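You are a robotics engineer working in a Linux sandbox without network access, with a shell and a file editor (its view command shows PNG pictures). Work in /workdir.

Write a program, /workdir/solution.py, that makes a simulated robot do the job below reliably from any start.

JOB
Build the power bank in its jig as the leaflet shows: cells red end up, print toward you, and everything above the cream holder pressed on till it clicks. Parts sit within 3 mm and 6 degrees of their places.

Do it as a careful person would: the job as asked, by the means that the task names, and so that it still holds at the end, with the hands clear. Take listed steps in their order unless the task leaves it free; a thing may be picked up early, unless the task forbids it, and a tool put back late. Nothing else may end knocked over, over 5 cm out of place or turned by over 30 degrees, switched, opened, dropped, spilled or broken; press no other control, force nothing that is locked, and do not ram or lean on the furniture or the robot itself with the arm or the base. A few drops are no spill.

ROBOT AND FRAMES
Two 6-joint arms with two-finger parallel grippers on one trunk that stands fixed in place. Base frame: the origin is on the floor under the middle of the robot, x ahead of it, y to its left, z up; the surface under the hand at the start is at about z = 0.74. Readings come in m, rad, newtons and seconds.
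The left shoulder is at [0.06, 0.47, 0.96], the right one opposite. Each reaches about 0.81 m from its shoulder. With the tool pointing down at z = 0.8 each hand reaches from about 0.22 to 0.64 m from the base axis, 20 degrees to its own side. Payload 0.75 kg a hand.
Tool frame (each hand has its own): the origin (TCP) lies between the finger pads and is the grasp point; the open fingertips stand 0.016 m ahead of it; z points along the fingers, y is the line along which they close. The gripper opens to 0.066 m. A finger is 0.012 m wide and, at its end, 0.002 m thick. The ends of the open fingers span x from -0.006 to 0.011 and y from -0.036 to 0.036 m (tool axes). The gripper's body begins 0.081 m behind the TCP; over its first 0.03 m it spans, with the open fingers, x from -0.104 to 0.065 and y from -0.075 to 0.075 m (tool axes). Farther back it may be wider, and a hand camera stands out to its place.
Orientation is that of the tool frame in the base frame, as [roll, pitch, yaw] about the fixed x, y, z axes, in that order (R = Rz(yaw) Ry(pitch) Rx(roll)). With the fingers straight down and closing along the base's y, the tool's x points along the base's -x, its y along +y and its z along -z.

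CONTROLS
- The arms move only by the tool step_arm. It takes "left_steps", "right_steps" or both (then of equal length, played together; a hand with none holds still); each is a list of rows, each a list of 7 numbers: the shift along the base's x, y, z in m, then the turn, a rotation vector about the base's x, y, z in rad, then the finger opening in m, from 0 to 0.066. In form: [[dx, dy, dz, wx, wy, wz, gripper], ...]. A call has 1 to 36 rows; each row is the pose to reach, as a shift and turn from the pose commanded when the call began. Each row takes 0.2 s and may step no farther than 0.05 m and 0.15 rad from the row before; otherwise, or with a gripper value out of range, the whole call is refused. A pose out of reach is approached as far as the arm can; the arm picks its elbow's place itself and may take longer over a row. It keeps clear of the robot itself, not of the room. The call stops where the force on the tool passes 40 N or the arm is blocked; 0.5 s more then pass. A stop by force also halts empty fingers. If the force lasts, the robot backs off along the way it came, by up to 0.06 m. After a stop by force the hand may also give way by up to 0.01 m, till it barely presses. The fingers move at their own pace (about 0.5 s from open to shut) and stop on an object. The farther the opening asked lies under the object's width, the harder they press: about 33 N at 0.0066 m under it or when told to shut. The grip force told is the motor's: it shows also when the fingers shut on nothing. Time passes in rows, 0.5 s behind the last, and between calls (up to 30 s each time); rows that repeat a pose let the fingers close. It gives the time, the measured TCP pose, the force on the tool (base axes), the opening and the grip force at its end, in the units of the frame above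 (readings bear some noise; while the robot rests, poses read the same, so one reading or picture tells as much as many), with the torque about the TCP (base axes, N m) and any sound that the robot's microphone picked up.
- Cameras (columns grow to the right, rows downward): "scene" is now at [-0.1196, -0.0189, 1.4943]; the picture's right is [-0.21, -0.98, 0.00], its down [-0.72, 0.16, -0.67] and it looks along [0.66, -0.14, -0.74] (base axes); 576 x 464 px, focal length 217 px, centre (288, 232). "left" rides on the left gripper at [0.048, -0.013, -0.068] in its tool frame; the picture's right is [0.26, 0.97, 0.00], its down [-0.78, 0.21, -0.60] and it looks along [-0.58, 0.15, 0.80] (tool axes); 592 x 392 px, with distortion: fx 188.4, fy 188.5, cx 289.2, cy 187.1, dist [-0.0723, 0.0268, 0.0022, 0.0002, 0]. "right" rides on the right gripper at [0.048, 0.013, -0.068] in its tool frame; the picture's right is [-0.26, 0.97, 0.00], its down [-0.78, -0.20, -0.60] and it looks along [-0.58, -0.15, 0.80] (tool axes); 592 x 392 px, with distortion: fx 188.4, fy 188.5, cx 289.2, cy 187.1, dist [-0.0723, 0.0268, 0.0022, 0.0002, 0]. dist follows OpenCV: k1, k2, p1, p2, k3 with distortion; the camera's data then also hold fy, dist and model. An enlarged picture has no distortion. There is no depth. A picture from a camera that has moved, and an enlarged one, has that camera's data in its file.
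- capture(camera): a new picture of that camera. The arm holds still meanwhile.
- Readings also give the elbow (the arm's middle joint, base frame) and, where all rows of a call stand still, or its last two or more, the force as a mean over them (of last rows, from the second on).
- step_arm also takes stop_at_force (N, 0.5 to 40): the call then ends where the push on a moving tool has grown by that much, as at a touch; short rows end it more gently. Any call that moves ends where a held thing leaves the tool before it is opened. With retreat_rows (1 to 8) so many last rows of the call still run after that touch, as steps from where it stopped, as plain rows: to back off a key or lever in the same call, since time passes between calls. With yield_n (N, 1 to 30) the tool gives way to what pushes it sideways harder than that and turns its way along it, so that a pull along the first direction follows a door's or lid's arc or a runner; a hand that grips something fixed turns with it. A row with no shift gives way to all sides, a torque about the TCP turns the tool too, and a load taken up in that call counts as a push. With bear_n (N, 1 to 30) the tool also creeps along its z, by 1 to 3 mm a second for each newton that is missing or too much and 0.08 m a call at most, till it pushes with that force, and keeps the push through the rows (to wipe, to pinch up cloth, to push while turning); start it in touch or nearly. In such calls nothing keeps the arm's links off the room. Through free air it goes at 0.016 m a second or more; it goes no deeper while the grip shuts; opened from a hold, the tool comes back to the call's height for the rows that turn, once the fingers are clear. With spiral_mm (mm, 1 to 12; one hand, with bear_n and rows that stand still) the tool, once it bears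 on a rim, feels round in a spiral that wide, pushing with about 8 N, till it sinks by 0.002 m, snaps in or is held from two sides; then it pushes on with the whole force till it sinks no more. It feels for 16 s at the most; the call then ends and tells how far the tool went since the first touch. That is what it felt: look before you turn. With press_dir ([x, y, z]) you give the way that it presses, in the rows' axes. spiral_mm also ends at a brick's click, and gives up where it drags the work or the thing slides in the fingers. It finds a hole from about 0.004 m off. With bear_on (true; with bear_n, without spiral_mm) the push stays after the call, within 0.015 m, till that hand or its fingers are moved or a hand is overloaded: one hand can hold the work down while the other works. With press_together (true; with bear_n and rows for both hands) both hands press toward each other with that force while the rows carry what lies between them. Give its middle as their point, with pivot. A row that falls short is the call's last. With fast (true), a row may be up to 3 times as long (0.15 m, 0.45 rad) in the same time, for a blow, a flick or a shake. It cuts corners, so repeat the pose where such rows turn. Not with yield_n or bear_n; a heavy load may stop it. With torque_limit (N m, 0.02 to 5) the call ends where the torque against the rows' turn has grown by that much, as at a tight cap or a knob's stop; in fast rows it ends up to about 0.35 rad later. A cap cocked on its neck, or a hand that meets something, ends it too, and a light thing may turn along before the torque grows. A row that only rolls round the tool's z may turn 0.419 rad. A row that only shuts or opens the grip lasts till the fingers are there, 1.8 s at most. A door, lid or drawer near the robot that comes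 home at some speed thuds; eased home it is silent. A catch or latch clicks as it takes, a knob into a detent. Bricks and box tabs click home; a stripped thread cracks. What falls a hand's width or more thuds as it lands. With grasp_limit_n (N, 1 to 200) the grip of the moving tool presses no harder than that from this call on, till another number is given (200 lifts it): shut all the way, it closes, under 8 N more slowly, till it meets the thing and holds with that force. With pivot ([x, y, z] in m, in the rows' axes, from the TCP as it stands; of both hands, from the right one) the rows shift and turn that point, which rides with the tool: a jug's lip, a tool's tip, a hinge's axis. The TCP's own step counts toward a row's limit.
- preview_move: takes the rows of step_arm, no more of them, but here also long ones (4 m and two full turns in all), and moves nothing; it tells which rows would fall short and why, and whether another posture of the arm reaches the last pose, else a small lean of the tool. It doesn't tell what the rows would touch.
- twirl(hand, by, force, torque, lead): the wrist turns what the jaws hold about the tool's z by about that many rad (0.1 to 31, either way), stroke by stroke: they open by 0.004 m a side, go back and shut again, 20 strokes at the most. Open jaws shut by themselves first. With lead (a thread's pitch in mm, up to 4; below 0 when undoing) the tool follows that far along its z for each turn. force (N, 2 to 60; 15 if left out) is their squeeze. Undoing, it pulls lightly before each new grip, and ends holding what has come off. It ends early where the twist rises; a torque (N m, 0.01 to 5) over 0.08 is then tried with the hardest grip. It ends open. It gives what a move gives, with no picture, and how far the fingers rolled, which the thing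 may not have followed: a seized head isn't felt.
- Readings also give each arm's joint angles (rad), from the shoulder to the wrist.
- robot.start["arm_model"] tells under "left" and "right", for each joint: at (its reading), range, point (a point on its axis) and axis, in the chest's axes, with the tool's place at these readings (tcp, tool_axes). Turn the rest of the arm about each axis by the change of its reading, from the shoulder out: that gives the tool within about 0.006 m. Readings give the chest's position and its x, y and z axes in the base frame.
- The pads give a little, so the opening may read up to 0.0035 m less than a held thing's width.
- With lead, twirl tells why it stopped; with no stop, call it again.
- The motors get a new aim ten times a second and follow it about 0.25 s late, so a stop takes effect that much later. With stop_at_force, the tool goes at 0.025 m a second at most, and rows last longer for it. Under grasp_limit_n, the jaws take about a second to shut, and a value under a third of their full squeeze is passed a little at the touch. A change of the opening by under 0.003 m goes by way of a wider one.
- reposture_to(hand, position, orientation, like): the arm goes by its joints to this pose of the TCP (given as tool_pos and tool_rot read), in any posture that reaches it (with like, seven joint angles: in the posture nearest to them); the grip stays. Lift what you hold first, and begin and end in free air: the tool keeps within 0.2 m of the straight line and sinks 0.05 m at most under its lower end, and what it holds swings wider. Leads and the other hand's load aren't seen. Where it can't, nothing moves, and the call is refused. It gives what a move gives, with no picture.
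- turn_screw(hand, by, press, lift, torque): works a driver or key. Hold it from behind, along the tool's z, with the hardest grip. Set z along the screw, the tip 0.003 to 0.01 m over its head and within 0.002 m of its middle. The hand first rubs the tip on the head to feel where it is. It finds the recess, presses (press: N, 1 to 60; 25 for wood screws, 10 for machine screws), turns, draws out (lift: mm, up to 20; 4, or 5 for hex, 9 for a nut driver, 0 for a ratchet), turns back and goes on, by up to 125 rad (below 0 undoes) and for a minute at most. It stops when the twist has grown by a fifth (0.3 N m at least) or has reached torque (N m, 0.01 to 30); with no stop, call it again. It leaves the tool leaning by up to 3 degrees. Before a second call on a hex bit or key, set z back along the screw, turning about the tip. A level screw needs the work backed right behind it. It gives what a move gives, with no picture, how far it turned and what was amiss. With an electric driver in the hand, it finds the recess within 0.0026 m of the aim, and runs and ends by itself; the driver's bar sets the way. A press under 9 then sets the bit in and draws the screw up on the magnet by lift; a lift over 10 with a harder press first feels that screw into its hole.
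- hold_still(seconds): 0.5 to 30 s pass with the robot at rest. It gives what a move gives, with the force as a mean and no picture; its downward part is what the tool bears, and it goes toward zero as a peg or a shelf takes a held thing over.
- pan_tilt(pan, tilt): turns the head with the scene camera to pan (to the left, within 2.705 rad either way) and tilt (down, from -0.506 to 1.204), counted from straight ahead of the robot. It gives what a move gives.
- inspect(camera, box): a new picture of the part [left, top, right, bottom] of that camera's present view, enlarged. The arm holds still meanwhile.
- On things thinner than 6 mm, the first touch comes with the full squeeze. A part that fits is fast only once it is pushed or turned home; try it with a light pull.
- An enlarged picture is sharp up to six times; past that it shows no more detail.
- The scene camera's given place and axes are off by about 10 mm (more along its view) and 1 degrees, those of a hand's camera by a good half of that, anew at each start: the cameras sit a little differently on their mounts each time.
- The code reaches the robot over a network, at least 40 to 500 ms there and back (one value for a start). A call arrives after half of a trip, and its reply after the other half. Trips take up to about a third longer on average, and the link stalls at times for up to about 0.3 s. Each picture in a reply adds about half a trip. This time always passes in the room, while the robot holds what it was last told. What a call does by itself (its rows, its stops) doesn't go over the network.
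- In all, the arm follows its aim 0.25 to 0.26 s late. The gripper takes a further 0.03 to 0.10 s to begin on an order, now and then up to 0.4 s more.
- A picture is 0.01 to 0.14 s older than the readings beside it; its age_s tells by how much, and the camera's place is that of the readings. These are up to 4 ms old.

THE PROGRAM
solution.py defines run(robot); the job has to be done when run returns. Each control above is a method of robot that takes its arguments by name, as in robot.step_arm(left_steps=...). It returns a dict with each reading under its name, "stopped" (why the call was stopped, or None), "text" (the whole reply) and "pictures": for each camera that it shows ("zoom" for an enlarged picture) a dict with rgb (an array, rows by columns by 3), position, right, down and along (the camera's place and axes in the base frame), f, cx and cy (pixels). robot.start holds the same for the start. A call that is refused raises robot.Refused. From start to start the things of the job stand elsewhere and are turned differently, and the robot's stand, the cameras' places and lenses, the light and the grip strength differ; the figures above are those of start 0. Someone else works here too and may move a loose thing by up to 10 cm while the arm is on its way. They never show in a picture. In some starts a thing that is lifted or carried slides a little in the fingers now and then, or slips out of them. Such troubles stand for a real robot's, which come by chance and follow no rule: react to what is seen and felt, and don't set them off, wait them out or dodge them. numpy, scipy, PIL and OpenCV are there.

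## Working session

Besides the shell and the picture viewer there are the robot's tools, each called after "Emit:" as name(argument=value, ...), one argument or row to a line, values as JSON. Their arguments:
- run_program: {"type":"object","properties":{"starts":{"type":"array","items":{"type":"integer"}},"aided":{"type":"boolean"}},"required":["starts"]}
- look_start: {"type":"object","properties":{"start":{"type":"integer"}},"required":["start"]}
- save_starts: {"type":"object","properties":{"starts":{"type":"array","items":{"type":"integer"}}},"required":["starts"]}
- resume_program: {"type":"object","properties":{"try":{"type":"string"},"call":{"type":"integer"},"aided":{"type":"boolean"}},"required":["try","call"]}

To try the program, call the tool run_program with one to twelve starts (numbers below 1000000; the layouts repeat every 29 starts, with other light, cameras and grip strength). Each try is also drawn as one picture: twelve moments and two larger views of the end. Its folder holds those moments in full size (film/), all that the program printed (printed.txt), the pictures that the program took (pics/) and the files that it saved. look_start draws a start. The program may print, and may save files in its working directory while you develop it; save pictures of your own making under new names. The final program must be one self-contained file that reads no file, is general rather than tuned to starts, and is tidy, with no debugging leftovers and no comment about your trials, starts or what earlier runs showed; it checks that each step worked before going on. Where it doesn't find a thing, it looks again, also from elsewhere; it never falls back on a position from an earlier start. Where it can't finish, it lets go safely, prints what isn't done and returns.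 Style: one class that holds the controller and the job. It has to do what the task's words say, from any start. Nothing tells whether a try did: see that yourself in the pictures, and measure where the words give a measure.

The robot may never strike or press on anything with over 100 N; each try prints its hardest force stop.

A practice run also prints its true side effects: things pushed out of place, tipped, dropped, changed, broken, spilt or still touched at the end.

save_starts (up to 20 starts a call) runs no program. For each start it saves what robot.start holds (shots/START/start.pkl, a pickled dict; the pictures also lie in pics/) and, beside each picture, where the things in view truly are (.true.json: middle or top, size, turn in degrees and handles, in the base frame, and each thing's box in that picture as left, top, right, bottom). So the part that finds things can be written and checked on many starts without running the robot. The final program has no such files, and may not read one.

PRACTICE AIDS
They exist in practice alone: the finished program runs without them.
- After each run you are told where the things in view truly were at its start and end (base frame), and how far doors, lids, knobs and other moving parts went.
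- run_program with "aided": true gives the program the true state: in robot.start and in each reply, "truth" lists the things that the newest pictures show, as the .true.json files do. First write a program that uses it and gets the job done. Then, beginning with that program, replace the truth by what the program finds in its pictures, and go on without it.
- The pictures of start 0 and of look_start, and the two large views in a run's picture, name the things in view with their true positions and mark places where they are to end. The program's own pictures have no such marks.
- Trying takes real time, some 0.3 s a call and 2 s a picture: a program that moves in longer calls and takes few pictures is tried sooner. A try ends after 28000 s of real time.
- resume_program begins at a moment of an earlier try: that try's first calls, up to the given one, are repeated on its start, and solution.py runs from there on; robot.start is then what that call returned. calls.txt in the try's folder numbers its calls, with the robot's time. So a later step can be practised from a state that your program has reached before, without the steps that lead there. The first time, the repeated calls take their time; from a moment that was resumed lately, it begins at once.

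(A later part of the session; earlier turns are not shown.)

```bash
cd /workdir/src; cat e_parts.py
```

```text
# ---------------------------------------------------------------- the station and the parts
# The station's frame has its origin on the mat under the middle of the jig, x to the robot's right,
# y away from it and z up. A part's frame lies the same way when it is seated, with z = 0 at its foot.

TABLE = -8 * MM
AREA = np.array([(-0.6, -0.45), (0.6, 0.18)])
CELL_SPOTS = [(x, y) for y in (22, -22) for x in (-39, -13, 13, 39)]
PORTS = (-37, -17, 3)

BASE = shape(
    box(116, 68, (3.6, 22), "black", 0.1), *[bore(x, y, 22, 19.05) for x, y in CELL_SPOTS],
    *[rod(x, 0, (22, 56), 7.6, "black", 0, (1,)) + rod(x, 0, (56, 68), 4.5, "black", 0, ()) for x in (-52.5, 52.5)])
STATION = shape(
    box(800, (-215, 105), (-8, -0.1), "mat", 1),
    *[box(x, 84, (0, 3.3), "silver", 0.1) for x in both_sides(63.6, 72)],
    *[box(x, y, (0, 3.3), "silver", 0.1) for x in both_sides(30, 63.6) for y in both_sides(38.9, 46)],
    *[box(around(-282, 196), around(y, 32), (0, 16), "grey", 0.3) for y in (-110, -175)],
    *[box(around(-190, 84), around(y, 20), (0, 14), "grey", 0.3) + bore(-216, y, 14, 5.7) + bore(-164, y, 14, 5.7) for y in (20, -40)],
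    box(around(-70, 80), around(-160, 26), (0, 10), "grey", 0.3), window(-70, -160, 10, 25.2, 5.7),
    box(around(45, 32), around(-160, 26), (0, 10), "grey", 0.3), window(45, -160, 10, 14, 5.2),
    *[box(around(x, 26), around(-170, 20), (0, 12), "grey", 0.3) + window(x, -170, 12, 13.3, 5.6) for x in (115, 160, 205)],
    *[box(around(x, 7), around(-15, 70), (0, 7), "black", 0.3) for x in (-361, -309)],
    box(116, 68, (3.6, 22), "black", 0.1), *[bore(x, y, 22, 19.05) for x, y in CELL_SPOTS])
MAT, FIXTURES = shape(STATION.solids[:1]), shape(STATION.solids[1:])
# The table, the leaflet and the walls; the platform that bears the arms is given in the robot's frame.
ROOM = shape(*[box(*spans, None)[-1:] for spans in ((1800, (-700, 400), (-200, -8)), ((-262, 245), (121, 220), (-8, 330)),
                                                    ((-900, -700), (-700, 400), (-8, 900)), (1800, (290, 400), (-8, 900)))])
WALLS = shape(ROOM.solids[1:])
PLATFORM = shape(box((-300, 185), 1300, (700, 840), None)[-1:])

SHAPES = dict(
    cell=shape(rod(0, 0, (0, 65), 18.5, "teal", 2.5), patch(20, 20, (55.5, 61.5), "red"), disc(65.15, 13.9, "red"), disc(65.15, 6.6, "silver"), patch(14, 14, 1, None, True)),
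    holder=shape(box(114, 66, (0, 7), "cream"), box(39.8, 13.9, (7, 16.8), "cream"), window(0, 0, 16.8, 25, 5.2),
                 *[bore(x, y, 7, 19.9) for x, y in CELL_SPOTS], *[bore(x, 0, 7, 5.7) for x in (-52.5, 52.5)],
                 *[bore(x, y, 7, 4.5) for x in (-26, 26) for y in (-22, 22)]),
    rail=shape(box(100, 12, (12.5, 21), "red", 0.8), *[rod(x, 0, (0.4, 12.5), 3.8, "silver", 1, (-1,)) for x in (-26, 26)],
               *[window(x, 0, 12.2, 9, 9, -1, "silver") + bore(x, 0, 21, 4) for x in (-39, -13, 13, 39)]),
    board=shape(box(96, 27, (7.1, 8.6), "green"), box(24, 4.5, (0, 7.1), "black"),
                *[box(around(x, 14.4), 7, (8.6, 23), "silver") + window(x, 0, 23, 12.7, 4.9) for x in PORTS],
                box(around(24, 18), 7.7, (8.6, 15.7), "black"), box(around(41.8, 6.5), 6.5, (8.6, 13.1), "silver"),
                rod(41.8, 0, (13.1, 24.7), 3.2, "black", 1, (1,))),
    display=shape(box(20, 18, (6.5, 15.5), "white", 0.7), box(12, 3.5, (0, 6.5), "gold", 0.4), window(0, 0, 15.5, 17.8, 15.85, 1, "black"),
                  window(0, -6.4, 15.5, 15.8, 1.4, 1, "azure")),
    shell=shape(*[box(124, y, (0, 88), "slate") for y in both_sides(35, 38)], *[box(x, 76, (0, 88), "slate") for x in both_sides(59, 62)]),
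    lid=shape(box(124, 76, (5, 8), "black", 0.2), box(117, 69, (0, 5), "black"), box(55, around(19.2, 11), (5, 21.5), "black", 3),
              *[window(x, 0, 8, 15.7, 8.5) for x in PORTS], window(23.9, 0, 8, 18.8, 16.5), bore(41.6, 0, 8, 11.8)),
    button=shape(rod(0, 0, (0, 14), 10, "orange", 0.9)),
    plug=shape(box(16, 9, (12, 20), "white", 0.8), box(12, 4.6, (0.5, 12), "white", 0.2)))


ROUND = pose(turn(np.outer(np.arange(0, 360, 15) * DEG, Z)))
HALF_TURN = ROUND[12]
END_OVER_END = pose(turn(np.pi * X), 14 * MM * Z)
BUTTON_END = np.array([(x, y, 14) for x in np.arange(-3, 3.1, 0.5) for y in np.arange(-3, 3.1, 0.5) if np.hypot(x, y) < 3.2]) * MM
STRIPE = np.array([(x, -6.4, 15.5) for x in np.linspace(-7, 7, 15)]) * MM
PRINT = np.array([(x, -38, z) for z in range(44, 62, 2) for x in np.linspace(-30, 30, 100)]) * MM
UPRIGHT, ON_FRONT, ON_BACK, ON_TOP = pose(turn(np.outer(np.array([0, 90, -90, 180]) * DEG, X)))
ON_LEFT, ON_RIGHT = pose(turn(np.outer(np.array([-90, 90]) * DEG, Y)))
# The ways in which a loose part may lie, as turns in degrees from upright.
TILTS = {name: [a * X for a in about_x] + [a * Y for a in about_y] for name, about_x, about_y in (
    ("cell", (0, 90, 180), ()), ("holder", (0,), ()), ("rail", (0, 90, 180), ()), ("board", (0, 30, -30, 130, -130, 180), ()),
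    ("display", (0, 50, -50, 90, -90, 180), (50, -50, 90, -90)), ("shell", (0,), ()), ("lid", (0,), ()), ("button", (0, 90), ()), ("plug", (0, 85, 180), (85,)))}
# Where the fingertips press a part home.
PRESSES = dict(rail=[(-26, 0, 21), (26, 0, 21)], board=[(3, 0, 23)], display=[(0, 0, 15.5)], shell=[(0, -36.5, 88), (0, 36.5, 88)],
               lid=[(-4, -9, 8), (0, 19.2, 21.5)], button=[(0, 0, 14)], plug=[(0, 0, 20)])
TWINS = dict(shell=HALF_TURN, display=HALF_TURN, button=END_OVER_END)
FIRM = dict(lid=18)
SPARES = np.array([2.2, 4, 7]) * MM
LEANS = pose(turn(np.outer(np.array([0, 4, 8, 12]) * DEG, X)))
# Where a grasp does not fit as it is, it may be taken higher, or turned about the vertical: rise, twist and cost.
EASINGS = [(rise * MM, twist * DEG, 2 * rise + (twist != 0) * 6 + abs(twist) / 6) for twist in (0, 15, -15, 30, -30, 45, -45) for rise in (0, 1.5, 3)]
# The stroke that finds a way in: how far under the rim, how much of SHORT and how much of the slope.
STROKE = ((-2.5, 1, 1), (0, 1, 1), (2, 1, 1), (3.5, 0.8, 1), (5, 0.6, 1), (6, 0.3, 0.9), (7, 0, 0.6), (8, 0, 0.3))
AWKWARD = 24
TRIES = 6
RUN_IN, LIFT, HOVER, SHORT = 40 * MM, 40 * MM, 12 * MM, 1.8 * MM


def gap_cost(gaps):
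    return np.where(gaps > -1.2 * MM, 10 * np.exp(-np.maximum(gaps / (1.2 * MM), -1)), np.inf)


def cheapest(costs, most=25):
    order = np.argsort(costs)[:most]
    return order[np.isfinite(costs[order])]


def pinch(at, axis, width, bite=2, cost=0.0, skews=(0,), angles=range(0, 360, 15), shallow=False):
    """Grasps, from all sides, that close along an axis on a point; the tips pass it by bite.

    In a shallow grasp it is the tips' lowest corner that comes to the point."""
    rows = []
    for angle in angles:
        z = turn(axis * angle * DEG) @ (X if axis is Z else -Z)
        for y in (axis, -axis):
            for skew in skews:
                rot = np.column_stack([np.cross(y, z), y, z]) @ turn(X * skew * DEG)
                tip = TIP_EDGES[int(rot[2, 0] < 0)] if shallow else PAD
                rows.append((pose(rot, np.array(at) * MM + rot @ (bite * MM * Z - tip)), width * MM, cost + 0.1 * abs(skew)))
    return rows


def unlike(turns, tilts, step):
    """The tilts, each turned about the vertical in steps of degrees, but for those that look like an earlier one."""
    kept = []
    for m in (pose(turn(np.outer(np.arange(0, 360, step) * DEG, Z)))[:, None] @ tilts).reshape(-1, 4, 4):
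        if not kept or apart(Record(turns=turns), m, np.array(kept)).min() > 4 * DEG:
            kept.append(m)
    return np.array(kept)


def part(name, seats, entries, release, slopes, turns, rests, *pinches):
    """What there is to know of a kind of part.

    It has to find its way in at the entries, in mm over the seat, with its foot sloping by so many degrees along x and y;
    from release mm it may be let go. It looks alike after its turns, and lies safely on its rests."""
    body = SHAPES[name]
    grasps, widths, costs = map(np.array, zip(*[row for rows in pinches for row in rows]))
    own = placed((body, EYE))
    free, dense = hand_gaps(grasps, widths, own) > -1.2 * MM, surface(body, 3000).points
    for width in set(widths):
        free[widths == width] &= distances(carry(inverse(grasps[widths == width]), dense), placed((fingers_shape(width), EYE)), MM).min(1) > -0.7 * MM
    end_on = (np.linalg.norm(carry(grasps, MOUNT[:3, 3] * [1, 0, 1])[:, :2], axis=1) < 0.018) & (body.size[2] > 3 * body.size[0])
    grasps, widths, costs = grasps[free], widths[free], (costs + 2 * end_on)[free]
    room = [np.min([hand_gaps(grasps @ pose(at=-back * Z), np.minimum(widths + 2 * spare, WIDEST), own) for back in (0, 0.008, 0.02)], 0) for spare in SPARES]
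    attitudes = unlike(turns, pose(turn(np.array(TILTS[name]) * DEG)), 7.5 if body.size.max() > 0.03 else 15)
    return Record(name=name, presses=PRESSES.get(name, []), firm=FIRM.get(name, 0), twin=TWINS.get(name), attitudes=attitudes, colour=body.solids[0].colour, shape=body, seats=pose(at=np.array(seats) * MM), entries=np.array(entries) * MM, release=release * MM, slopes=np.array(slopes) * DEG, turns=turns, rests=unlike(turns, np.array(rests), 15),
                  grasps=grasps, widths=widths, costs=costs, passes={}, room=np.array(room), points=np.vstack([s.corners for s in body.solids] + [body.edges[::4, :3], surface(body, 150).points]),
                  middle=body.middle, size=body.size, skin=surface(body, 500))


HALF, SLANTS = range(0, 181, 15), (-75, -60, -45, 45, 60, 75)
CELL = part("cell", [(x, y, 4) for x, y in CELL_SPOTS], [18], 8, (3, 4), ROUND, [UPRIGHT],
            *[pinch((0, 0, z), X, 18.5, bite, angles=HALF) for z, bite in ((57, 3), (36, 4), (14, 4))])
HOLDER = part("holder", [(0, 0, 56)], [13], 5, (0, 0), ROUND[::12], [UPRIGHT],
              pinch((0, 0, 13.5), X, 39.8, 1), *[pinch((x, 0, 13.5), Y, 13.9, 1, cost=0.02 * x) for x in (0, 13)])
RAIL = part("rail", [(0, y, 56.8) for y in (22, -22)], [5.8], 3, (0, 0), ROUND[::12], [ON_FRONT, ON_TOP],
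            pinch((44, 0, 18), Y, 12, cost=1, skews=(0, -5, 5)), *[pinch((x, 0, 17.5), Y, 12, cost=0.015 * x) for x in (0, 26)],
            *[pinch((x, 0, 16.7), Z, 8.8, cost=0.015 * x) for x in (0, 13, 41)])
BOARD = part("board", [(0, 0, 65.7)], [7], 3, (1.5, 5), ROUND[:1], [UPRIGHT],
             pinch((-17, 0, 19), X, 54.4, 1), *[pinch((x, 0, 17.5), Y, 7, cost=0.015 * abs(x)) for x in PORTS],
             *[pinch((x, 0, 7.85), Y, 27, 4, cost=1) for x in (-30, 30)], *[pinch((x, y, 7.85), Z, 1.5, 1, cost=1.5) for x in (-30, 30) for y in (-9, 9)])
DISPLAY = part("display", [(24, 0, 75.4)], [6], 3, (3, 5), ROUND[:1], [ON_FRONT, ON_BACK, ON_TOP, ON_LEFT, ON_RIGHT],
               pinch((0, 0, 12), X, 20, 0), pinch((0, 0, 10.5), X, 20, 0, 0.5, angles=SLANTS, shallow=True), pinch((0, 0, 12), Y, 18, 0), pinch((0, 0, 2.5), Y, 3.5, cost=1), *[pinch((0, y, 10.7), Z, 9.5, 0, cost=1) for y in (-6, 6)])
SHELL = part("shell", [(0, 0, 3.6)], [60, 18.4], 8, (0, 0), ROUND[:1], [UPRIGHT],
             *[pinch((x, y, 79), X, 3, cost=0.03 * abs(y)) for x in (-60.5, 60.5) for y in (-18, 0, 18)],
             *[pinch((x, y, 79), Y, 3, cost=0.03 * abs(x)) for x in (-30, 0, 30) for y in (-36.5, 36.5)])
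LID = part("lid", [(0, 0, 86.6)], [5], 3, (1.5, 2), ROUND[:1], [UPRIGHT],
           pinch((0, 19.2, 16), X, 55, 1), *[pinch((x, 19.2, 16), Y, 11, cost=0.02 * abs(x)) for x in (-18, 0, 18)])
BUTTON = part("button", [(41.8, 0, 82.4)], [12], 8, (3, 4), ROUND, [UPRIGHT, ON_TOP, ON_FRONT],
              pinch((0, 0, 10), X, 10, angles=HALF), pinch((0, 0, 5), X, 10, angles=HALF), pinch((0, 0, 7), Z, 14, 1, cost=1, angles=(0,)))
PLUG = part("plug", [(x, 0, 83.6) for x in PORTS], [5], 4, (0, 0), ROUND[::12], [ON_FRONT, ON_TOP],
            pinch((0, 0, 16.5), X, 16, 1), pinch((0, 0, 16.5), X, 16, 0.5, 2, angles=SLANTS, shallow=True), pinch((0, 0, 16), Y, 9, 1), pinch((0, 0, 4), Y, 4.7, 1, cost=1), pinch((0, 0, 10), Z, 19.7, 1, cost=1))
PARTS = (CELL, HOLDER, RAIL, BOARD, DISPLAY, SHELL, LID, BUTTON, PLUG)
```

```bash
cd /workdir/src; cat f_job.py
```

```text
# ---------------------------------------------------------------- the controller

LEARNING = np.array([0.5, 0.6, 0.35, 0.15, 0.15, 0.15])
PARKED = np.array([-0.15, -0.45, 1.75, 0, 1.6, 0])


class Snag(Exception):
    """A step did not work out."""


class PowerBankBuilder:
    def __init__(self, robot):
        self.robot = robot
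        self.random = np.random.default_rng(0)
        self.arms = [self.new_arm("right", 1), self.new_arm("left", -1)]
        self.lenses = robot.start["pictures"]
        self.room = pose(turn(Z * np.pi / 2), (-0.065, -0.6225, -0.748))
        self.head = EYE
        self.things = []
        self.mat_colours = {}
        self.most_found = np.inf
        self.owed = 0
        self.popped = False
        self.faults = []
        self.note(robot.start)

    # ------------------------------------------------------------ talking to the robot

    @staticmethod
    def new_arm(name, side):
        mirror = np.diag([1, side, 1, 1]) @ MOUNT @ np.diag([side, 1, 1, 1])
        return Record(name=name, signs=np.array([side, 1, 1, side, 1, side]), shoulder=np.array([0.06, -0.47 * side, 0.96]),
                      mount=mirror, eye=mirror, base=EYE, bias=np.zeros(6), sightings=[], trim=np.zeros((2, 6)), ways=np.zeros(6),
                      width=WIDEST, held=None)

    def note(self, reply):
        """Takes in a reply's readings, and counts the clicks that are still owed."""
        heard = reply.get("heard") or ""
        self.owed = max(self.owed + heard.count("pop") - heard.count("snap"), 0)
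        self.popped |= "pop" in heard
        for arm in self.arms:
            if arm.name + "_tool_pos" in reply:
                rot = Rotation.from_euler("xyz", reply[arm.name + "_tool_rot"]).as_matrix()
                arm.counted = np.array(reply[arm.name + "_joint angles"])[READ] * arm.signs
                arm.joints = joints_for(pose(rot, reply[arm.name + "_tool_pos"] - arm.shoulder), arm.counted, 0.08 * MM, 0.002)
                arm.opening = reply[arm.name + "_gripper_width"]
                if arm.held:
                    arm.held.pose = self.tool(arm) @ inverse(arm.grasp)
        return reply

    def call(self, control, mover=None, aim=None, **arguments):
        """Runs one of the robot's controls, keeping track of the moving arm's aim and of what the hands hold."""
        reply = self.note(getattr(self.robot, control)(**arguments))
        halted = "commanded pose is now" in (reply.get("stopped") or "")
        short = any("out of reach" in key for key in reply)
        if mover:
            mover.aim = mover.joints if halted else mover.joints + self.lead(mover, mover.joints, mover.ways) if short else aim
        for arm in self.arms:
            if arm.held and arm.opening < 0.6 * arm.grip_width - MM:
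                thing, arm.held = arm.held, None
                self.forget(thing)
                raise Snag("the %s slipped out of the fingers" % thing.part.name)
        if halted or short:
            raise Snag("the %s arm %s" % (mover.name, "was stopped" if halted else "fell short"))
        return reply

    def other(self, arm):
        return self.arms[arm is self.arms[0]]

    def tool(self, arm, joints=None):
        """The tool's true pose in the station's frame."""
        return arm.base @ chain((arm.joints if joints is None else joints) + arm.bias)[0]

    def postures(self, arm, tools):
        return joint_solutions(inverse(arm.base) @ tools) - arm.bias

    def posture_near(self, arm, tools, joints):
        """Of the two postures for each tool pose, the one nearer to these joints."""
        both = self.postures(arm, tools)
        first = np.abs(both[..., 0, :] - joints).sum(-1) < np.abs(both[..., 1, :] - joints).sum(-1)
        return np.where(first[..., None], both[..., 0, :], both[..., 1, :])

    # ------------------------------------------------------------ moving

    def lead(self, arm, joints, ways):
        """How far the joints' aims must lead them so that they move these ways (-1 to 1)."""
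        torques = weight_torques(joints)
        trim = np.where(ways > 0, arm.trim[1], arm.trim[0])
        return ways * (DRAG + LOADED_DRAG * np.abs(torques)) - SAG * torques + np.abs(ways) * trim

    def play(self, arm, aims, width=None):
        """Plays joint aims as rows of step_arm; the fingers take up a new opening in the last row."""
        stops = np.vstack([arm.aim, aims])
        tools = chain(stops)[0]
        strides = np.linalg.norm(offset(tools[:-1], tools[1:]).reshape(-1, 2, 3), axis=2) / [0.04, 0.12]
        aims = np.vstack([np.linspace(a, b, int(stride.max()) + 2)[1:] for a, b, stride in zip(stops, stops[1:], strides)])
        while len(aims) > 36:
            self.play(arm, aims[:30])
            aims = aims[30:]
        rows = np.c_[offset(chain(arm.aim)[0], chain(aims)[0]), np.full(len(aims), arm.width)]
        arm.width = rows[-1, 6] = arm.width if width is None else float(np.clip(width, 0, WIDEST))
        return self.call("step_arm", arm, aims[-1], **{arm.name + "_steps": rows.tolist()})

    def grip(self, arm, width):
        self.play(arm, [arm.aim], width)

    def relax(self, arm, width=None):
        """Takes the strain off the joints, so that the arm neither creeps nor bears on anything."""
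        arm.ways = np.zeros(6)
        self.play(arm, [arm.joints + self.lead(arm, arm.joints, arm.ways)] * (1 if width is None else 4), width)

    def swing(self, arm, joints, splits=2):
        """Goes to a posture through free air, in shorter swings if the robot refuses a long one."""
        ways = np.sign(joints - arm.joints)
        aim = np.clip(joints + self.lead(arm, joints, 0.7 * ways), LOWEST + 0.005, HIGHEST - 0.005)
        tool = chain(aim)[0]
        try:
            self.call("reposture_to", arm, aim, hand=arm.name, position=(tool[:3, 3] + arm.shoulder).tolist(),
                      orientation=Rotation.from_matrix(tool[:3, :3]).as_euler("xyz").tolist(), like=np.insert(aim * arm.signs, 2, 0).tolist())
            arm.ways = ways
            arm.trim *= 0.5
        except self.robot.Refused:
            if splits:
                for stop in ((arm.joints + joints) / 2, joints):
                    self.swing(arm, stop, splits - 1)
            else:
                rows = int(np.abs(joints - arm.joints).sum() / 0.06) + 2
                self.follow(arm, np.linspace(arm.joints, joints, min(rows, 35))[1:], learn=False)

    def follow(self, arm, path, width=None, learn=True):
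        """Leads the joints along a path, taking up each joint's slack where it turns back."""
        start = last = arm.joints
        lag, aims, driven = arm.aim - arm.joints, [], np.zeros(6, bool)
        for joints in path:
            moving = np.abs(joints - last) > 0.0005
            arm.ways = np.where(moving, np.sign(joints - last), arm.ways)
            driven |= moving
            lag = np.where(driven, self.lead(arm, joints, arm.ways), lag)
            if not aims:
                aims.append(start + lag)
            aims.append(joints + lag)
            last = np.where(moving, joints, last)
        reply = self.play(arm, aims, width)
        if learn:
            missing = LEARNING * np.clip(arm.aim - arm.joints - self.lead(arm, arm.joints, arm.ways), -0.008, 0.008)
            telling = np.maximum(np.abs(arm.joints - start), np.abs(last - start)) > 0.003
            arm.trim[(arm.ways > 0).astype(int), np.arange(6)] += np.where(driven & telling, missing, 0)
        return reply

    def straight(self, arm, start, goal, pace):
        """The joint path from a posture straight to a tool pose, in steps of pace metres at most."""
        begin = self.tool(arm, start)
        step = offset(begin, goal)
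        rows = int(np.clip(np.ceil(max(np.linalg.norm(step[:3]), 0.2 * np.linalg.norm(step[3:])) / pace), 1, 34))
        return self.posture_near(arm, nudged(begin, np.outer(np.arange(1, rows + 1) / rows, step)), start)

    def glide(self, arm, goal, pace=8 * MM, width=None, learn=True):
        path = self.straight(arm, arm.joints, goal, pace)
        if leeway(path).min() < 0:
            raise Snag("the way leads out of reach")
        return self.follow(arm, path, width, learn)

    def dip(self, arm, depth):
        """Lowers or raises the tool by the shoulder alone, so that it does not stray."""
        turns = np.linspace(0, -depth / jacobian(arm.joints)[2, 1], count(abs(depth), 2.5 * MM) + 1)[1:]
        self.follow(arm, arm.joints + np.outer(turns, np.eye(6)[1]), learn=False)

    @staticmethod
    def give(arm, point):
        """By how much the joints' aims change for each newton with which a point of the tool is to bear down."""
        return -jacobian(arm.joints, point)[2] / STIFFNESS

    def settle(self, arm, goal, tolerance, point=PAD, tries=4, lever=0.0):
        """Corrects the arm until a point of the tool is where the goal has it, within a tolerance along x, y and z.

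        With a lever, all that lies so far from the point has to be about as near."""
        scale = np.r_[np.broadcast_to(tolerance, 3), [1.2 * MM / max(lever, 0.048)] * 3]
        for attempt in range(tries + 1):
            tool = self.tool(arm)
            miss = np.r_[carry(goal, point) - carry(tool, point), offset(tool, goal)[3:]] / scale
            if np.linalg.norm(miss) < 1 or attempt == tries:
                return np.linalg.norm(miss)
            rows = np.kron(np.eye(2), arm.base[:3, :3]) @ jacobian(arm.joints + arm.bias, point) / scale[:, None]
            self.follow(arm, [arm.joints + np.linalg.solve(rows.T @ rows + np.eye(6) / 0.025 ** 2, rows.T @ miss)])

    def arm_solids(self, arm):
        """The hand, the forearm and what the hand holds, as (shape, pose) pairs."""
        _, axes, points = chain(arm.joints + arm.bias)
        forearm = arm.base @ pose(np.column_stack([np.cross(axes[2], axes[3]), axes[2], axes[3]]), points[2])
        return self.hand_solids(arm) + [(FOREARM_SHAPE, forearm)] + ([(arm.held.part.shape, arm.held.pose)] if arm.held else [])

    def put(self, thing, m):
        """Takes a thing to be at this pose, also within the hand that holds it."""
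        thing.pose = m
        for arm in self.arms:
            if arm.held is thing:
                arm.grasp = inverse(m) @ self.tool(arm)

    def lying(self, but=None):
        """The things that no hand holds, as (shape, pose) pairs."""
        return [(thing.part.shape, thing.pose) for thing in self.things if thing is not but and all(thing is not arm.held for arm in self.arms)]

    def obstacles(self, but=None, arm=None):
        """All that is in a hand's way; with an arm, the other arm too."""
        return placed((ROOM, EYE), (PLATFORM, self.room), (STATION, EYE), (BASE, EYE), *self.lying(but), *(self.arm_solids(self.other(arm)) if arm else []))

    def arm_gaps(self, arm, joints, solids):
        """How far the arm and its load stay from the solids in these postures."""
        tools, _, points = chain(joints + arm.bias)
        tools, points = arm.base @ tools, carry(arm.base, points)
        forearm = points[:, 2:3] + np.linspace(0, 1, 8)[:, None] * (points[:, 3:4] - points[:, 2:3])
        gaps = np.minimum(hand_gaps(tools, arm.opening, solids), distances(forearm, solids, 0.07).min(1) - 0.045)
        if arm.held:
            gaps = np.minimum(gaps, distances(carry(tools @ inverse(arm.grasp), arm.held.part.points), solids).min(1))
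        return gaps

    def way_to(self, arm, goal, solids):
        """Postures by way of which the arm gets to the goal without touching anything."""
        start = arm.joints
        ends = self.arm_gaps(arm, np.array([start, goal]), solids)
        tips = self.tool(arm, np.array([start, goal]))[:, :3, 3]

        def free(a, b, margin):
            path = np.linspace(a, b, int(np.abs(b - a).max() / 0.04) + 3)
            away = np.linalg.norm(self.tool(arm, path)[:, None, :3, 3] - tips, axis=2)
            return (self.arm_gaps(arm, path, solids) > np.minimum((ends - MM + 0.12 * away).min(1), margin)).all()

        def raised(joints, by):
            return np.clip(joints + by * np.array([0, -1, 0.25, 0, 0, 0]), LOWEST + 0.05, HIGHEST - 0.05)

        for margin in (16 * MM, 8 * MM) * int(ends[1] > -4 * MM):
            routes = [[], [raised((start + goal) / 2, 0.2)], [raised((start + goal) / 2, 0.45)]]
            routes += [[raised(start, by), raised(goal, by)] for by in (0.12, 0.25, 0.5, 0.8)]
            routes += [[raised(end, self.random.uniform(0.05, 0.7)) + self.random.normal(0, 0.12, 6) * [1, 0, 1, 1, 1, 0] for end in (start, goal)] for _ in range(25)]
            for route in routes:
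                stops = np.clip([start] + route + [goal], LOWEST, HIGHEST)
                if all(free(a, b, margin) for a, b in zip(stops, stops[1:])):
                    return stops
        raise Snag("there is no free way for the %s arm" % arm.name)

    def travel(self, arm, goal):
        """Takes the arm to a posture, in swings that stay near straight lines."""
        stops = self.way_to(arm, goal, self.obstacles(arm=arm))
        for a, b in zip(stops, stops[1:]):
            for pieces in range(1, 6):
                tips = self.tool(arm, np.linspace(a, b, 8 * pieces + 1))[:, :3, 3]
                bows = np.array([tips[8 * i:8 * i + 9] - np.linspace(tips[8 * i], tips[8 * i + 8], 9) for i in range(pieces)])
                if np.linalg.norm(bows, axis=2).max() < 0.13 and bows[..., 2].min() > -0.03:
                    break
            for joints in np.linspace(a, b, pieces + 1)[1:]:
                self.swing(arm, joints)

    def park(self, arm):
        if np.abs(arm.joints - PARKED).max() > 0.1:
            self.travel(arm, PARKED)

    # ------------------------------------------------------------ looking

    def hand_solids(self, arm):
        return [(body, self.tool(arm)) for body in (fingers_shape(arm.opening), PALM_SHAPE)]

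    def look(self, arm, points=None):
        """A picture from a hand's camera (the scene camera, without an arm), enlarged to frame the points."""
        name = arm.name if arm else "scene"
        lens = self.lenses[name]
        size = np.array(lens["rgb"].shape[1::-1])
        low, high = np.zeros(2), size
        if points is not None:
            local = carry(inverse(self.tool(arm) @ arm.eye if arm else self.head), points.reshape(-1, 3))
            flat = np.clip(local[:, :2] / np.maximum(local[:, 2:], 0.01), -1.6, 1.6)
            k1, k2 = lens.get("dist", (0, 0))[:2]
            square = np.square(flat).sum(1, keepdims=True)
            pixels = np.clip(lens["f"] * flat * (1 + k1 * square + k2 * square ** 2) + [lens["cx"], lens["cy"]], 0, size)
            span = size * np.clip((np.ptp(pixels, axis=0) / size).max(), 1 / 6, 1)
            low = np.clip((pixels.min(0) + pixels.max(0) - span) / 2, 0, size - span)
            high = low + span
        pic = picture(self.call("inspect", camera=name, box=np.r_[low, high].round().astype(int).tolist())["pictures"]["zoom"])
        if arm:
            arm.joints = joints_for(shifted(pic.pose @ inverse(arm.mount), -arm.shoulder), arm.counted, 0.08 * MM, 0.001)
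        pic.pose = self.tool(arm) @ arm.eye if arm else self.head
        pic.hands = [body for each in self.arms for body in self.arm_solids(each)[:1 if each is arm else 3]]
        pic.name, pic.blockers = name, placed(*pic.hands).planes
        return pic

    def look_at(self, arm, thing, also=np.zeros((0, 3))):
        """A picture of a thing and of some more points, with all that may hide the thing."""
        middle = carry(thing.pose, thing.part.middle)
        pic = self.look(arm, np.vstack([middle + (carry(thing.pose, thing.part.points) - middle) * 1.15, middle + 0.02 * np.r_[np.eye(3), -np.eye(3)], also]))
        pic.blockers = np.vstack([placed(*pic.hands, *self.lying(thing), (BASE, EYE)).planes, placed((FIXTURES, EYE)).planes])
        return pic

    def vantages(self, arm, target, distance, zeniths=(0, 50 * DEG), n=1500):
        """Postures from which the hand's camera sees a point above the fingertips."""
        zenith, azimuth, roll = self.random.uniform([zeniths[0], -np.pi, -np.pi], [zeniths[1], np.pi, np.pi], (n, 3)).T
        rot = turn(np.outer(azimuth, Z)) @ turn(np.outer(np.pi + zenith, Y)) @ turn(np.outer(roll, Z))
        cameras = pose(rot @ turn(-0.38 * X), target - distance * rot[:, :, 2])
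        joints = self.postures(arm, cameras @ inverse(arm.eye)).reshape(-1, 6)
        return joints[leeway(joints) > 0.4]

    # ------------------------------------------------------------ calibration

    def find_station(self):
        """Finds the station with the scene camera, and so where the robot stands."""
        told = picture(self.lenses["scene"]).pose
        for cover in (spread([0.05, 0.03, 0.01], [0.02, 0.02, 0.03]), spread(0.005, 0.01)):
            self.head = self.room @ told
            self.stand()
            pic = self.look(None, STATION.corners[0] * 1.1)
            found = locate(STATION, EYE, pic, cover, 20000)
            self.head = inverse(found.pose) @ self.head
            step = offset(found.pose, EYE)
            self.room = pose(turn(step[5] * Z), step[:3] * [1, 1, 0]) @ self.room
        self.stand()
        pic.pose = self.head
        self.balance(pic)
        return found

    def stand(self):
        for arm in self.arms:
            arm.base = self.room @ pose(at=arm.shoulder)

    def find_fingers(self, arm):
        """Finds how the hand's camera sits, from the fingers in its pictures."""
        found = Record(pose=EYE, cover=about(spread(6 * MM, 0.008), EYE, arm.mount[:3, 3]))
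        for width in (0.03, WIDEST):
            self.grip(arm, width)
            pic = self.look(arm, carry(self.tool(arm), np.array([(0, y, z) for y in (-0.04, 0.04) for z in (-0.025, 0.03)])))
            pic.pose, pic.blockers = arm.mount, pic.blockers[:0]
            found = locate(fingers_shape(arm.opening), found.pose, pic, found.cover + spread(0.2 * MM, 0.001), 4000)
        arm.eye = inverse(found.pose) @ arm.mount
        arm.fingers = inverse(arm.eye), np.linalg.inv(np.linalg.cholesky(found.cover + spread(0.2 * MM, 0.002)))
        return found

    def sight_station(self, arm):
        """Takes the station in the hand camera's view as one more measurement of the arm."""
        pic = self.look(arm)
        doubt = 0.15 if len(arm.sightings) > 3 else 1
        found = locate(STATION, EYE, pic, about(spread(0.015 * doubt, 0.04 * doubt), EYE, pic.pose[:3, 3]), 5000)
        if found.match > 0.45 and found.seen > 80:
            self.balance(pic)
            cover = found.cover + about(spread(0.3 * MM, 0.0015), EYE, pic.pose[:3, 3])
            arm.sightings.append((arm.joints, inverse(pic.pose) @ found.pose, np.linalg.inv(np.linalg.cholesky(cover))))
            self.adjust(arm)
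        return found

    def adjust(self, arm):
        """Fits the joints' zeros, the camera's mount and the shoulder's place to all sightings."""
        joints, stations, weights = map(np.array, zip(*arm.sightings))
        eye, base = inverse(arm.fingers[0]), self.room @ pose(at=arm.shoulder)
        usual = np.array([0.01] * 3 + [0.04] * 3 + [0.015, 0.015, 0.004, 0.004, 0.004, 0.02])

        def misfit(p):
            arm.bias, arm.base, arm.eye = p[:6], nudged(base, p[6:12]), nudged(EYE, p[12:]) @ eye
            misses = weights @ offset(EYE, self.tool(arm, joints) @ arm.eye @ stations)[..., None]
            return np.r_[misses.ravel(), p[:12] / usual, arm.fingers[1] @ p[12:]]

        return misfit(least_squares(misfit, np.zeros(18), loss="soft_l1", f_scale=2, x_scale=0.01, diff_step=None, max_nfev=30).x)

    def calibrate(self, arm):
        side = arm.signs[0]
        for x, y in ((150, -150), (0, 0), (50, -100), (-50, -150), (0, 0), (150, -100), (-70, -100), (0, -50)):
            target = np.array([x if side > 0 else -x - 180, y, 0]) * MM
            joints = self.vantages(arm, target, 0.3)
            tools = self.tool(arm, joints)
            joints = joints[(carry(tools, SKIN[::4, :3])[..., 2].min(1) > 0.14) & (hand_gaps(tools, WIDEST, placed((ROOM, EYE))) > 0.015)]
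            novelty = np.min([np.linalg.norm(np.sin((joints - before[0]) / 2), axis=1) for before in arm.sightings or [(PARKED,)]], axis=0)
            self.swing(arm, joints[np.argmax(novelty - 0.08 * np.abs(joints - arm.joints).sum(1))])
            self.sight_station(arm)
        self.swing(arm, PARKED)

    def prepare(self):
        self.stand()
        for arm in self.arms:
            self.swing(arm, PARKED)
        print(round(self.find_station().match, 2), self.room[:3, 3])  #D
        for arm in self.arms:
            found = self.find_fingers(arm)
            self.calibrate(arm)
            arm.home = arm.base
            print(arm.name, round(found.match, 2), len(arm.sightings), round(self.adjust(arm).std(), 2))  #D
        self.midline = np.mean([arm.home[0, 3] for arm in self.arms])
```

```bash
cd /workdir/src; cat g_plan.py
```

```text
    # ------------------------------------------------------------ planning grasps
    # A part gets from grasp to grasp by being set down on the table or by being handed over.
    # Costs stand for risk; they are infinite for what can't be done.

    def reach_costs(self, arm, *tools):
        """The cost of passing through these tool poses, for both wrist postures."""
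        joints = self.postures(arm, np.array(tools))
        room = np.where(np.abs(np.diff(joints, axis=0)).max((0, -1)) < 0.9, leeway(joints).min(0), 0)
        return np.where(room > 0.1, (0.3 / np.maximum(room, 0.1)) ** 2, np.inf)

    def pick_costs(self, arm, tools, widths, room, solids):
        """The cost of coming to these tool poses and of lifting from them, and the opening to come with."""
        back = tools @ pose(at=-RUN_IN * Z)
        costs = self.reach_costs(arm, back, tools, shifted(tools, LIFT * Z)).min(-1)
        ok = np.flatnonzero(np.isfinite(costs) & (carry(tools, PALM_SHAPE.corners.reshape(-1, 3))[..., 2].min(1) > TABLE))
        run_in = np.minimum(*[hand_gaps(tools[ok] @ pose(at=-by * Z), widths[ok] + 2 * SPARES[1], solids) for by in (0.015, RUN_IN)])
        ok, run_in = ok[run_in > -MM], run_in[run_in > -MM]
        openings = np.minimum(widths[ok] + 2 * SPARES[:, None], WIDEST)
        risks = np.array([gap_cost(np.minimum(hand_gaps(tools[ok], opening, solids), run_in)) + gap_cost(own[ok]) for opening, own in zip(openings, room)])
        total, best = np.full(len(tools), np.inf), widths.copy()
        total[ok], best[ok] = costs[ok] + risks.min(0), openings[risks.argmin(0), np.arange(len(ok))]
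        return total, best

    def pick_table(self, arm, part, poses, solids):
        """pick_costs for the part at each of these poses, each of its like turns and each grasp."""
        tools = (poses[:, None] @ part.turns)[:, :, None] @ part.grasps
        repeats = len(poses) * len(part.turns)
        costs, openings = self.pick_costs(arm, tools.reshape(-1, 4, 4), np.tile(part.widths, repeats), np.tile(part.room, repeats), solids)
        return costs.reshape(tools.shape[:3]), openings.reshape(tools.shape[:3])

    @staticmethod
    def slope(arm, part):
        """The turn that makes the far corner of the part's foot its lowest."""
        return np.cross(Z, np.r_[part.slopes * np.sign(-arm.base[:2, 3]), 0])

    def seat_costs(self, arm, part, seat, grasps, widths, solids):
        """The poses in which the part may enter its seat (turned alike, leaning), and their cost with each grasp."""
        goals = (seat @ LEANS[:, None] @ part.turns).reshape(-1, 4, 4)
        tools = (goals[:, None] @ grasps).reshape(-1, 4, 4)
        sloping = (nudged(goals, np.r_[(part.entries[0] + HOVER / 2) * Z, self.slope(arm, part)])[:, None] @ grasps).reshape(-1, 4, 4)
        costs = 3 * self.reach_costs(arm, shifted(tools, part.release / 2 * Z), sloping, shifted(sloping, -HOVER * Z)).min(-1)
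        ok = np.flatnonzero(np.isfinite(costs))
        openings, high = np.tile(widths, len(goals))[ok] + 2 * SPARES[0], shifted(tools[ok], part.release * Z)
        costs[ok] += gap_cost(np.minimum(*[hand_gaps(high @ pose(at=-by * Z), openings, solids) for by in (0, 0.012)]))
        costs[ok] += 0.15 * gap_cost(np.maximum(hand_gaps(tools[ok], openings, solids), 0)) + 1.5 * (1 - tools[ok, 2, 0])
        return goals, costs.reshape(len(goals), -1) + 40 * np.abs(goals[:, 1:2, 2])

    @staticmethod
    def pass_costs(part, grasps, widths, taken):
        """The cost of handing the part from these grasps to the part's grasp number taken, for each like turn."""
        tools = (inverse(part.turns @ part.grasps[taken])[:, None] @ grasps).reshape(-1, 4, 4)
        ok = np.flatnonzero(tools[:, 2, 2] < 0.35)
        taker = placed((fingers_shape(part.widths[taken] + 2 * SPARES[1]), EYE), (fingers_shape(part.widths[taken]), EYE), (PALM_SHAPE, EYE), (WRIST_SHAPE, EYE))
        costs = np.full(len(tools), np.inf)
        costs[ok] = 3 + 2 * gap_cost(np.minimum(*[hand_gaps(tools[ok], np.tile(widths, len(part.turns))[ok] + by, taker) for by in (0, 2 * SPARES[0])]) - MM)
        costs[ok] += 1 + tools[ok, 2, 2]
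        return costs.reshape(len(part.turns), -1)

    def free_spot(self, part, arm=None):
        """A place on the table as far as may be from all things: between the arms, or out of the way before one of them."""
        spots = np.array([(x, y, 0) for x in np.arange(-0.12, 0.121, 0.02) for y in np.arange(-0.35, -0.245, 0.02)])
        spots[:, 0] += 0.3 * self.midline + 0.7 * arm.base[0, 3] if arm else self.midline
        things = np.array([carry(m, body.middle) for body, m in self.lying()] + [Z + Y])
        sizes = np.array([body.size.max() / 2 for body, _ in self.lying()] + [0])
        clear = (np.linalg.norm(spots[:, None, :2] - things[:, :2], axis=2) - sizes).min(1) - part.size.max() / 2
        reach = np.max([np.linalg.norm(spots[:, :2] - each.base[:2, 3], axis=1) for each in ([arm] if arm else self.arms)], 0)
        return spots[np.argmax(np.minimum(clear, 0.04) + 0.3 * np.minimum(clear, 0.14) - 0.5 * np.maximum(reach, 0.53) - 0.1 * np.abs(spots[:, 1] + 0.3))]

    @staticmethod
    def resting_places(part, spot, attitudes=None):
        """The part's poses on the table at a spot, in its safe attitudes unless others are given."""
        places = part.rests if attitudes is None else attitudes
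        at = spot - carry(places, part.middle)
        at[:, 2] = TABLE - carry(places, part.points)[..., 2].min(1)
        return shifted(places, at)

    def rest_costs(self, arm, places, solids):
        """The poses from which the held thing may be let go onto these places, and their costs."""
        goals = (places[:, None] @ arm.held.part.turns).reshape(-1, 4, 4)
        tips = FINGER_SKIN[:, :3] + arm.grip_width / 2 * Y
        drops = np.maximum(TABLE - carry(goals @ arm.grasp, np.vstack([tips, tips * [1, -1, 1]]))[..., 2].min(1), 0)
        goals, n = shifted(goals, np.outer(drops, Z)), len(goals)
        costs = self.pick_costs(arm, shifted(goals @ arm.grasp, MM * Z), np.full(n, arm.grip_width), np.tile(SPARES[:, None], n), solids)[0]
        return goals, costs + 2 * drops / MM

    def chart(self, thing, seat):
        """For each hand and grasp, what it still costs to get the thing to the seat."""
        part, solids = thing.part, self.obstacles(thing)
        places = self.resting_places(part, self.free_spot(part))
        rest = np.array([self.pick_table(arm, part, places, solids)[0].min(1) for arm in self.arms])
        values = np.array([self.seat_costs(arm, part, seat, part.grasps, part.widths, solids)[1].min(0) for arm in self.arms]) + part.costs
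        for _ in range(3):
            from_rest = 3 + (rest + values[:, None]).min((0, 2))
            better = (rest + from_rest[:, None]).min(1)
            for giver in (0, 1):
                for taken in cheapest(values[1 - giver]):
                    if taken not in part.passes:
                        part.passes[taken] = self.pass_costs(part, part.grasps, part.widths, taken).min(0)
                    better[giver] = np.minimum(better[giver], part.passes[taken] + values[1 - giver, taken])
            values = np.minimum(values, better + part.costs)
        return Record(seat=seat, solids=solids, values=values, places=places, from_rest=3 + (rest + values[:, None]).min((0, 2)))

    def eased_costs(self, arm, thing, grasps, rise, twist):
        """pick_costs for a hand that is raised, and turned so that its fingers turn the thing as they close; with its poses."""
        part, tools, solids = thing.part, shifted(thing.pose @ grasps, rise * Z), self.obstacles(thing)
        widths, room = np.tile(part.widths, len(part.turns)), np.tile(part.room, len(part.turns))
        pivots = carry(tools, PAD)
        swings = shifted(pose(turn(twist * Z)), pivots - pivots @ turn(twist * Z).T)
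        if twist:
            widths = widths / np.cos(twist) + 0.012 * np.tan(abs(twist))
            costs, openings = self.pick_costs(arm, swings @ tools, widths, np.tile(SPARES[:, None], len(tools)), self.obstacles())
            costs += 12 * (widths > 0.5 * part.size.max())
            for i in np.flatnonzero(np.isfinite(costs)):
                costs[i] += gap_cost(distances(carry(swings[i] @ thing.pose, part.points) + 4 * MM * Z, solids).min())
        else:
            costs, openings = self.pick_costs(arm, tools, widths, room, solids)
        costs[(np.abs(tools[:, 2, 1]) > 0.3) & bool(rise or twist)] = np.inf
        return costs, openings, inverse(thing.pose) @ tools, inverse(thing.pose) @ swings @ tools

    def best_pick(self, thing, values):
        """The cheapest way to take up a thing that lies somewhere, given what each hand and grasp still cost after it."""
        part, best = thing.part, Record(cost=np.inf)
        grasps = (part.turns[:, None] @ part.grasps).reshape(-1, 4, 4)
        for rise, twist, cost in EASINGS:
            for arm, value in zip(self.arms, values):
                if best.cost > value.min() + cost + 1 and not (twist and part.turns is ROUND):
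                    costs, openings, held, aims = self.eased_costs(arm, thing, grasps, rise, twist)
                    costs += cost + np.tile(value, len(part.turns)) + self.random.uniform(0, thing.mishaps, costs.shape)
                    i = costs.argmin()
                    if costs[i] < best.cost:
                        best = Record(cost=costs[i], arm=arm, grasp=held[i], aim=aims[i], width=part.widths[i % len(part.widths)], opening=openings[i])
        return best

    def best_rake(self, thing):
        """The hand and the first and last tool poses of a stroke in which the shut fingertips draw a thing nearer."""
        part, solids, best = thing.part, self.obstacles(thing), Record(cost=np.inf)
        points = carry(thing.pose, part.points)
        along, tilt, way, roll, length = np.mgrid[-0.4:0.41:0.2, 25:56:5, -30:31:15, 0:181:180, 0.03:0.091:0.02].reshape(5, -1)
        for arm in self.arms:
            hooks = carry(thing.pose, part.middle + np.outer(along, X) * part.size[0] * (part.size[0] > 0.05))
            way_out = np.arctan2(*(hooks - arm.base[:3, 3]).T[1::-1]) + way * DEG
            ahead = turn(np.outer(way_out, Z))[..., 0]
            starts = hooks + 0.02 * ahead
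            ends = starts - (length[:, None] + 0.01) * ahead
            starts[:, 2] = ends[:, 2] = points[:, 2].min() + 4 * MM
            first, last = (fingertip_poses(spots, way_out, tilt * DEG, roll * DEG)[0] for spots in (starts, ends))
            costs = self.reach_costs(arm, shifted(first, 0.025 * Z), first, last).min(-1) + 0.1 * tilt + 0.02 * np.abs(way) - 100 * length - 5 * np.abs(along)
            for i in cheapest(costs, 200):
                gap = hand_gaps(shifted(first[i], np.linspace(0, ends[i] - starts[i], 6)), 0, solids).min()
                follow = np.exp(-np.linalg.norm(points - hooks[i], axis=1) ** 2 / 0.06 ** 2)[:, None] * length[i] * -ahead[i]
                costs[i] += gap_cost(gap) + gap_cost(min(distances(points + share * follow + 4 * MM * Z, solids).min() for share in (0.5, 1)))
                if costs[i] < best.cost:
                    best = Record(cost=costs[i], arm=arm, first=first[i], last=last[i])
        return best

    def best_move(self, arm, chart):
        """What best to do next with the thing that the arm holds: seat it, set it down or hand it over."""
        part, grasp, width = arm.held.part, arm.grasp[None], np.array([arm.grip_width])
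        goals, costs = self.seat_costs(arm, part, chart.seat, grasp, width, chart.solids)
        options = [Record(cost=costs.min(), action="seat", goal=goals[costs.argmin()])]
        goals, costs = self.rest_costs(arm, chart.places, chart.solids)
        costs += chart.from_rest.repeat(len(part.turns))
        options.append(Record(cost=costs.min(), action="rest", goal=goals[costs.argmin()]))
        values = chart.values[int(arm is self.arms[0])]
        for taken in cheapest(values, 60):
            costs = self.pass_costs(part, grasp, width, taken)[:, 0] + values[taken] + self.random.uniform(0, arm.held.mishaps)
            taking = part.turns[costs.argmin()] @ part.grasps[taken]
            options.append(Record(cost=costs.min(), action="pass", grasp=taking, aim=taking, width=part.widths[taken],
                                  opening=min(part.widths[taken] + 2 * SPARES[1], WIDEST)))
        for option in sorted(options, key=lambda option: option.cost)[:12]:
            if option.action == "pass":
                option.goal = self.meeting(arm, option.grasp)
            if np.isfinite(option.cost) and option.goal is not None:
                return option
        raise Snag("there is no way on with the %s" % part.name)

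    def meeting(self, giver, grasp):
        """A pose of the held thing, low over the table, at which both hands can hold it; None if there is none."""
        part, taker, solids = giver.held.part, self.other(giver), self.obstacles()
        poses = pose(Rotation.random(6000, rng=self.random).as_matrix())
        spots = self.free_spot(part) + self.random.uniform([-0.02, -0.03, 0.05], [0.02, 0.03, 0.24], (len(poses), 3))
        poses, costs = shifted(poses, spots - carry(poses, part.middle)), 12 * spots[:, 2]
        for arm, g in ((giver, giver.grasp), (taker, grasp)):
            tools = poses @ g
            joints = np.nan_to_num(self.postures(arm, tools))
            costs += (self.reach_costs(arm, tools, tools @ pose(at=-RUN_IN * Z)) + 0.08 * np.abs(joints - arm.joints).sum(-1)).min(-1)
            costs += 2 * np.maximum(tools[:, 2, 2], 0) + np.maximum(tools[:, 0, 2] * arm.signs[0], -0.3)
            costs[carry(tools, PALM_SHAPE.corners.reshape(-1, 3))[..., 2].min(1) < TABLE + 0.015] = np.inf
        best = poses[cheapest(costs, 250)]
        if len(best):
            gaps = np.min([hand_gaps(best @ g @ pose(at=-by * Z), WIDEST, solids) for g in (giver.grasp, grasp) for by in (0, RUN_IN)]
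                          + [distances(carry(best, part.points), solids).min(1)], 0)
            return next(iter(best[gaps > 0.015]), None)
        return None
```

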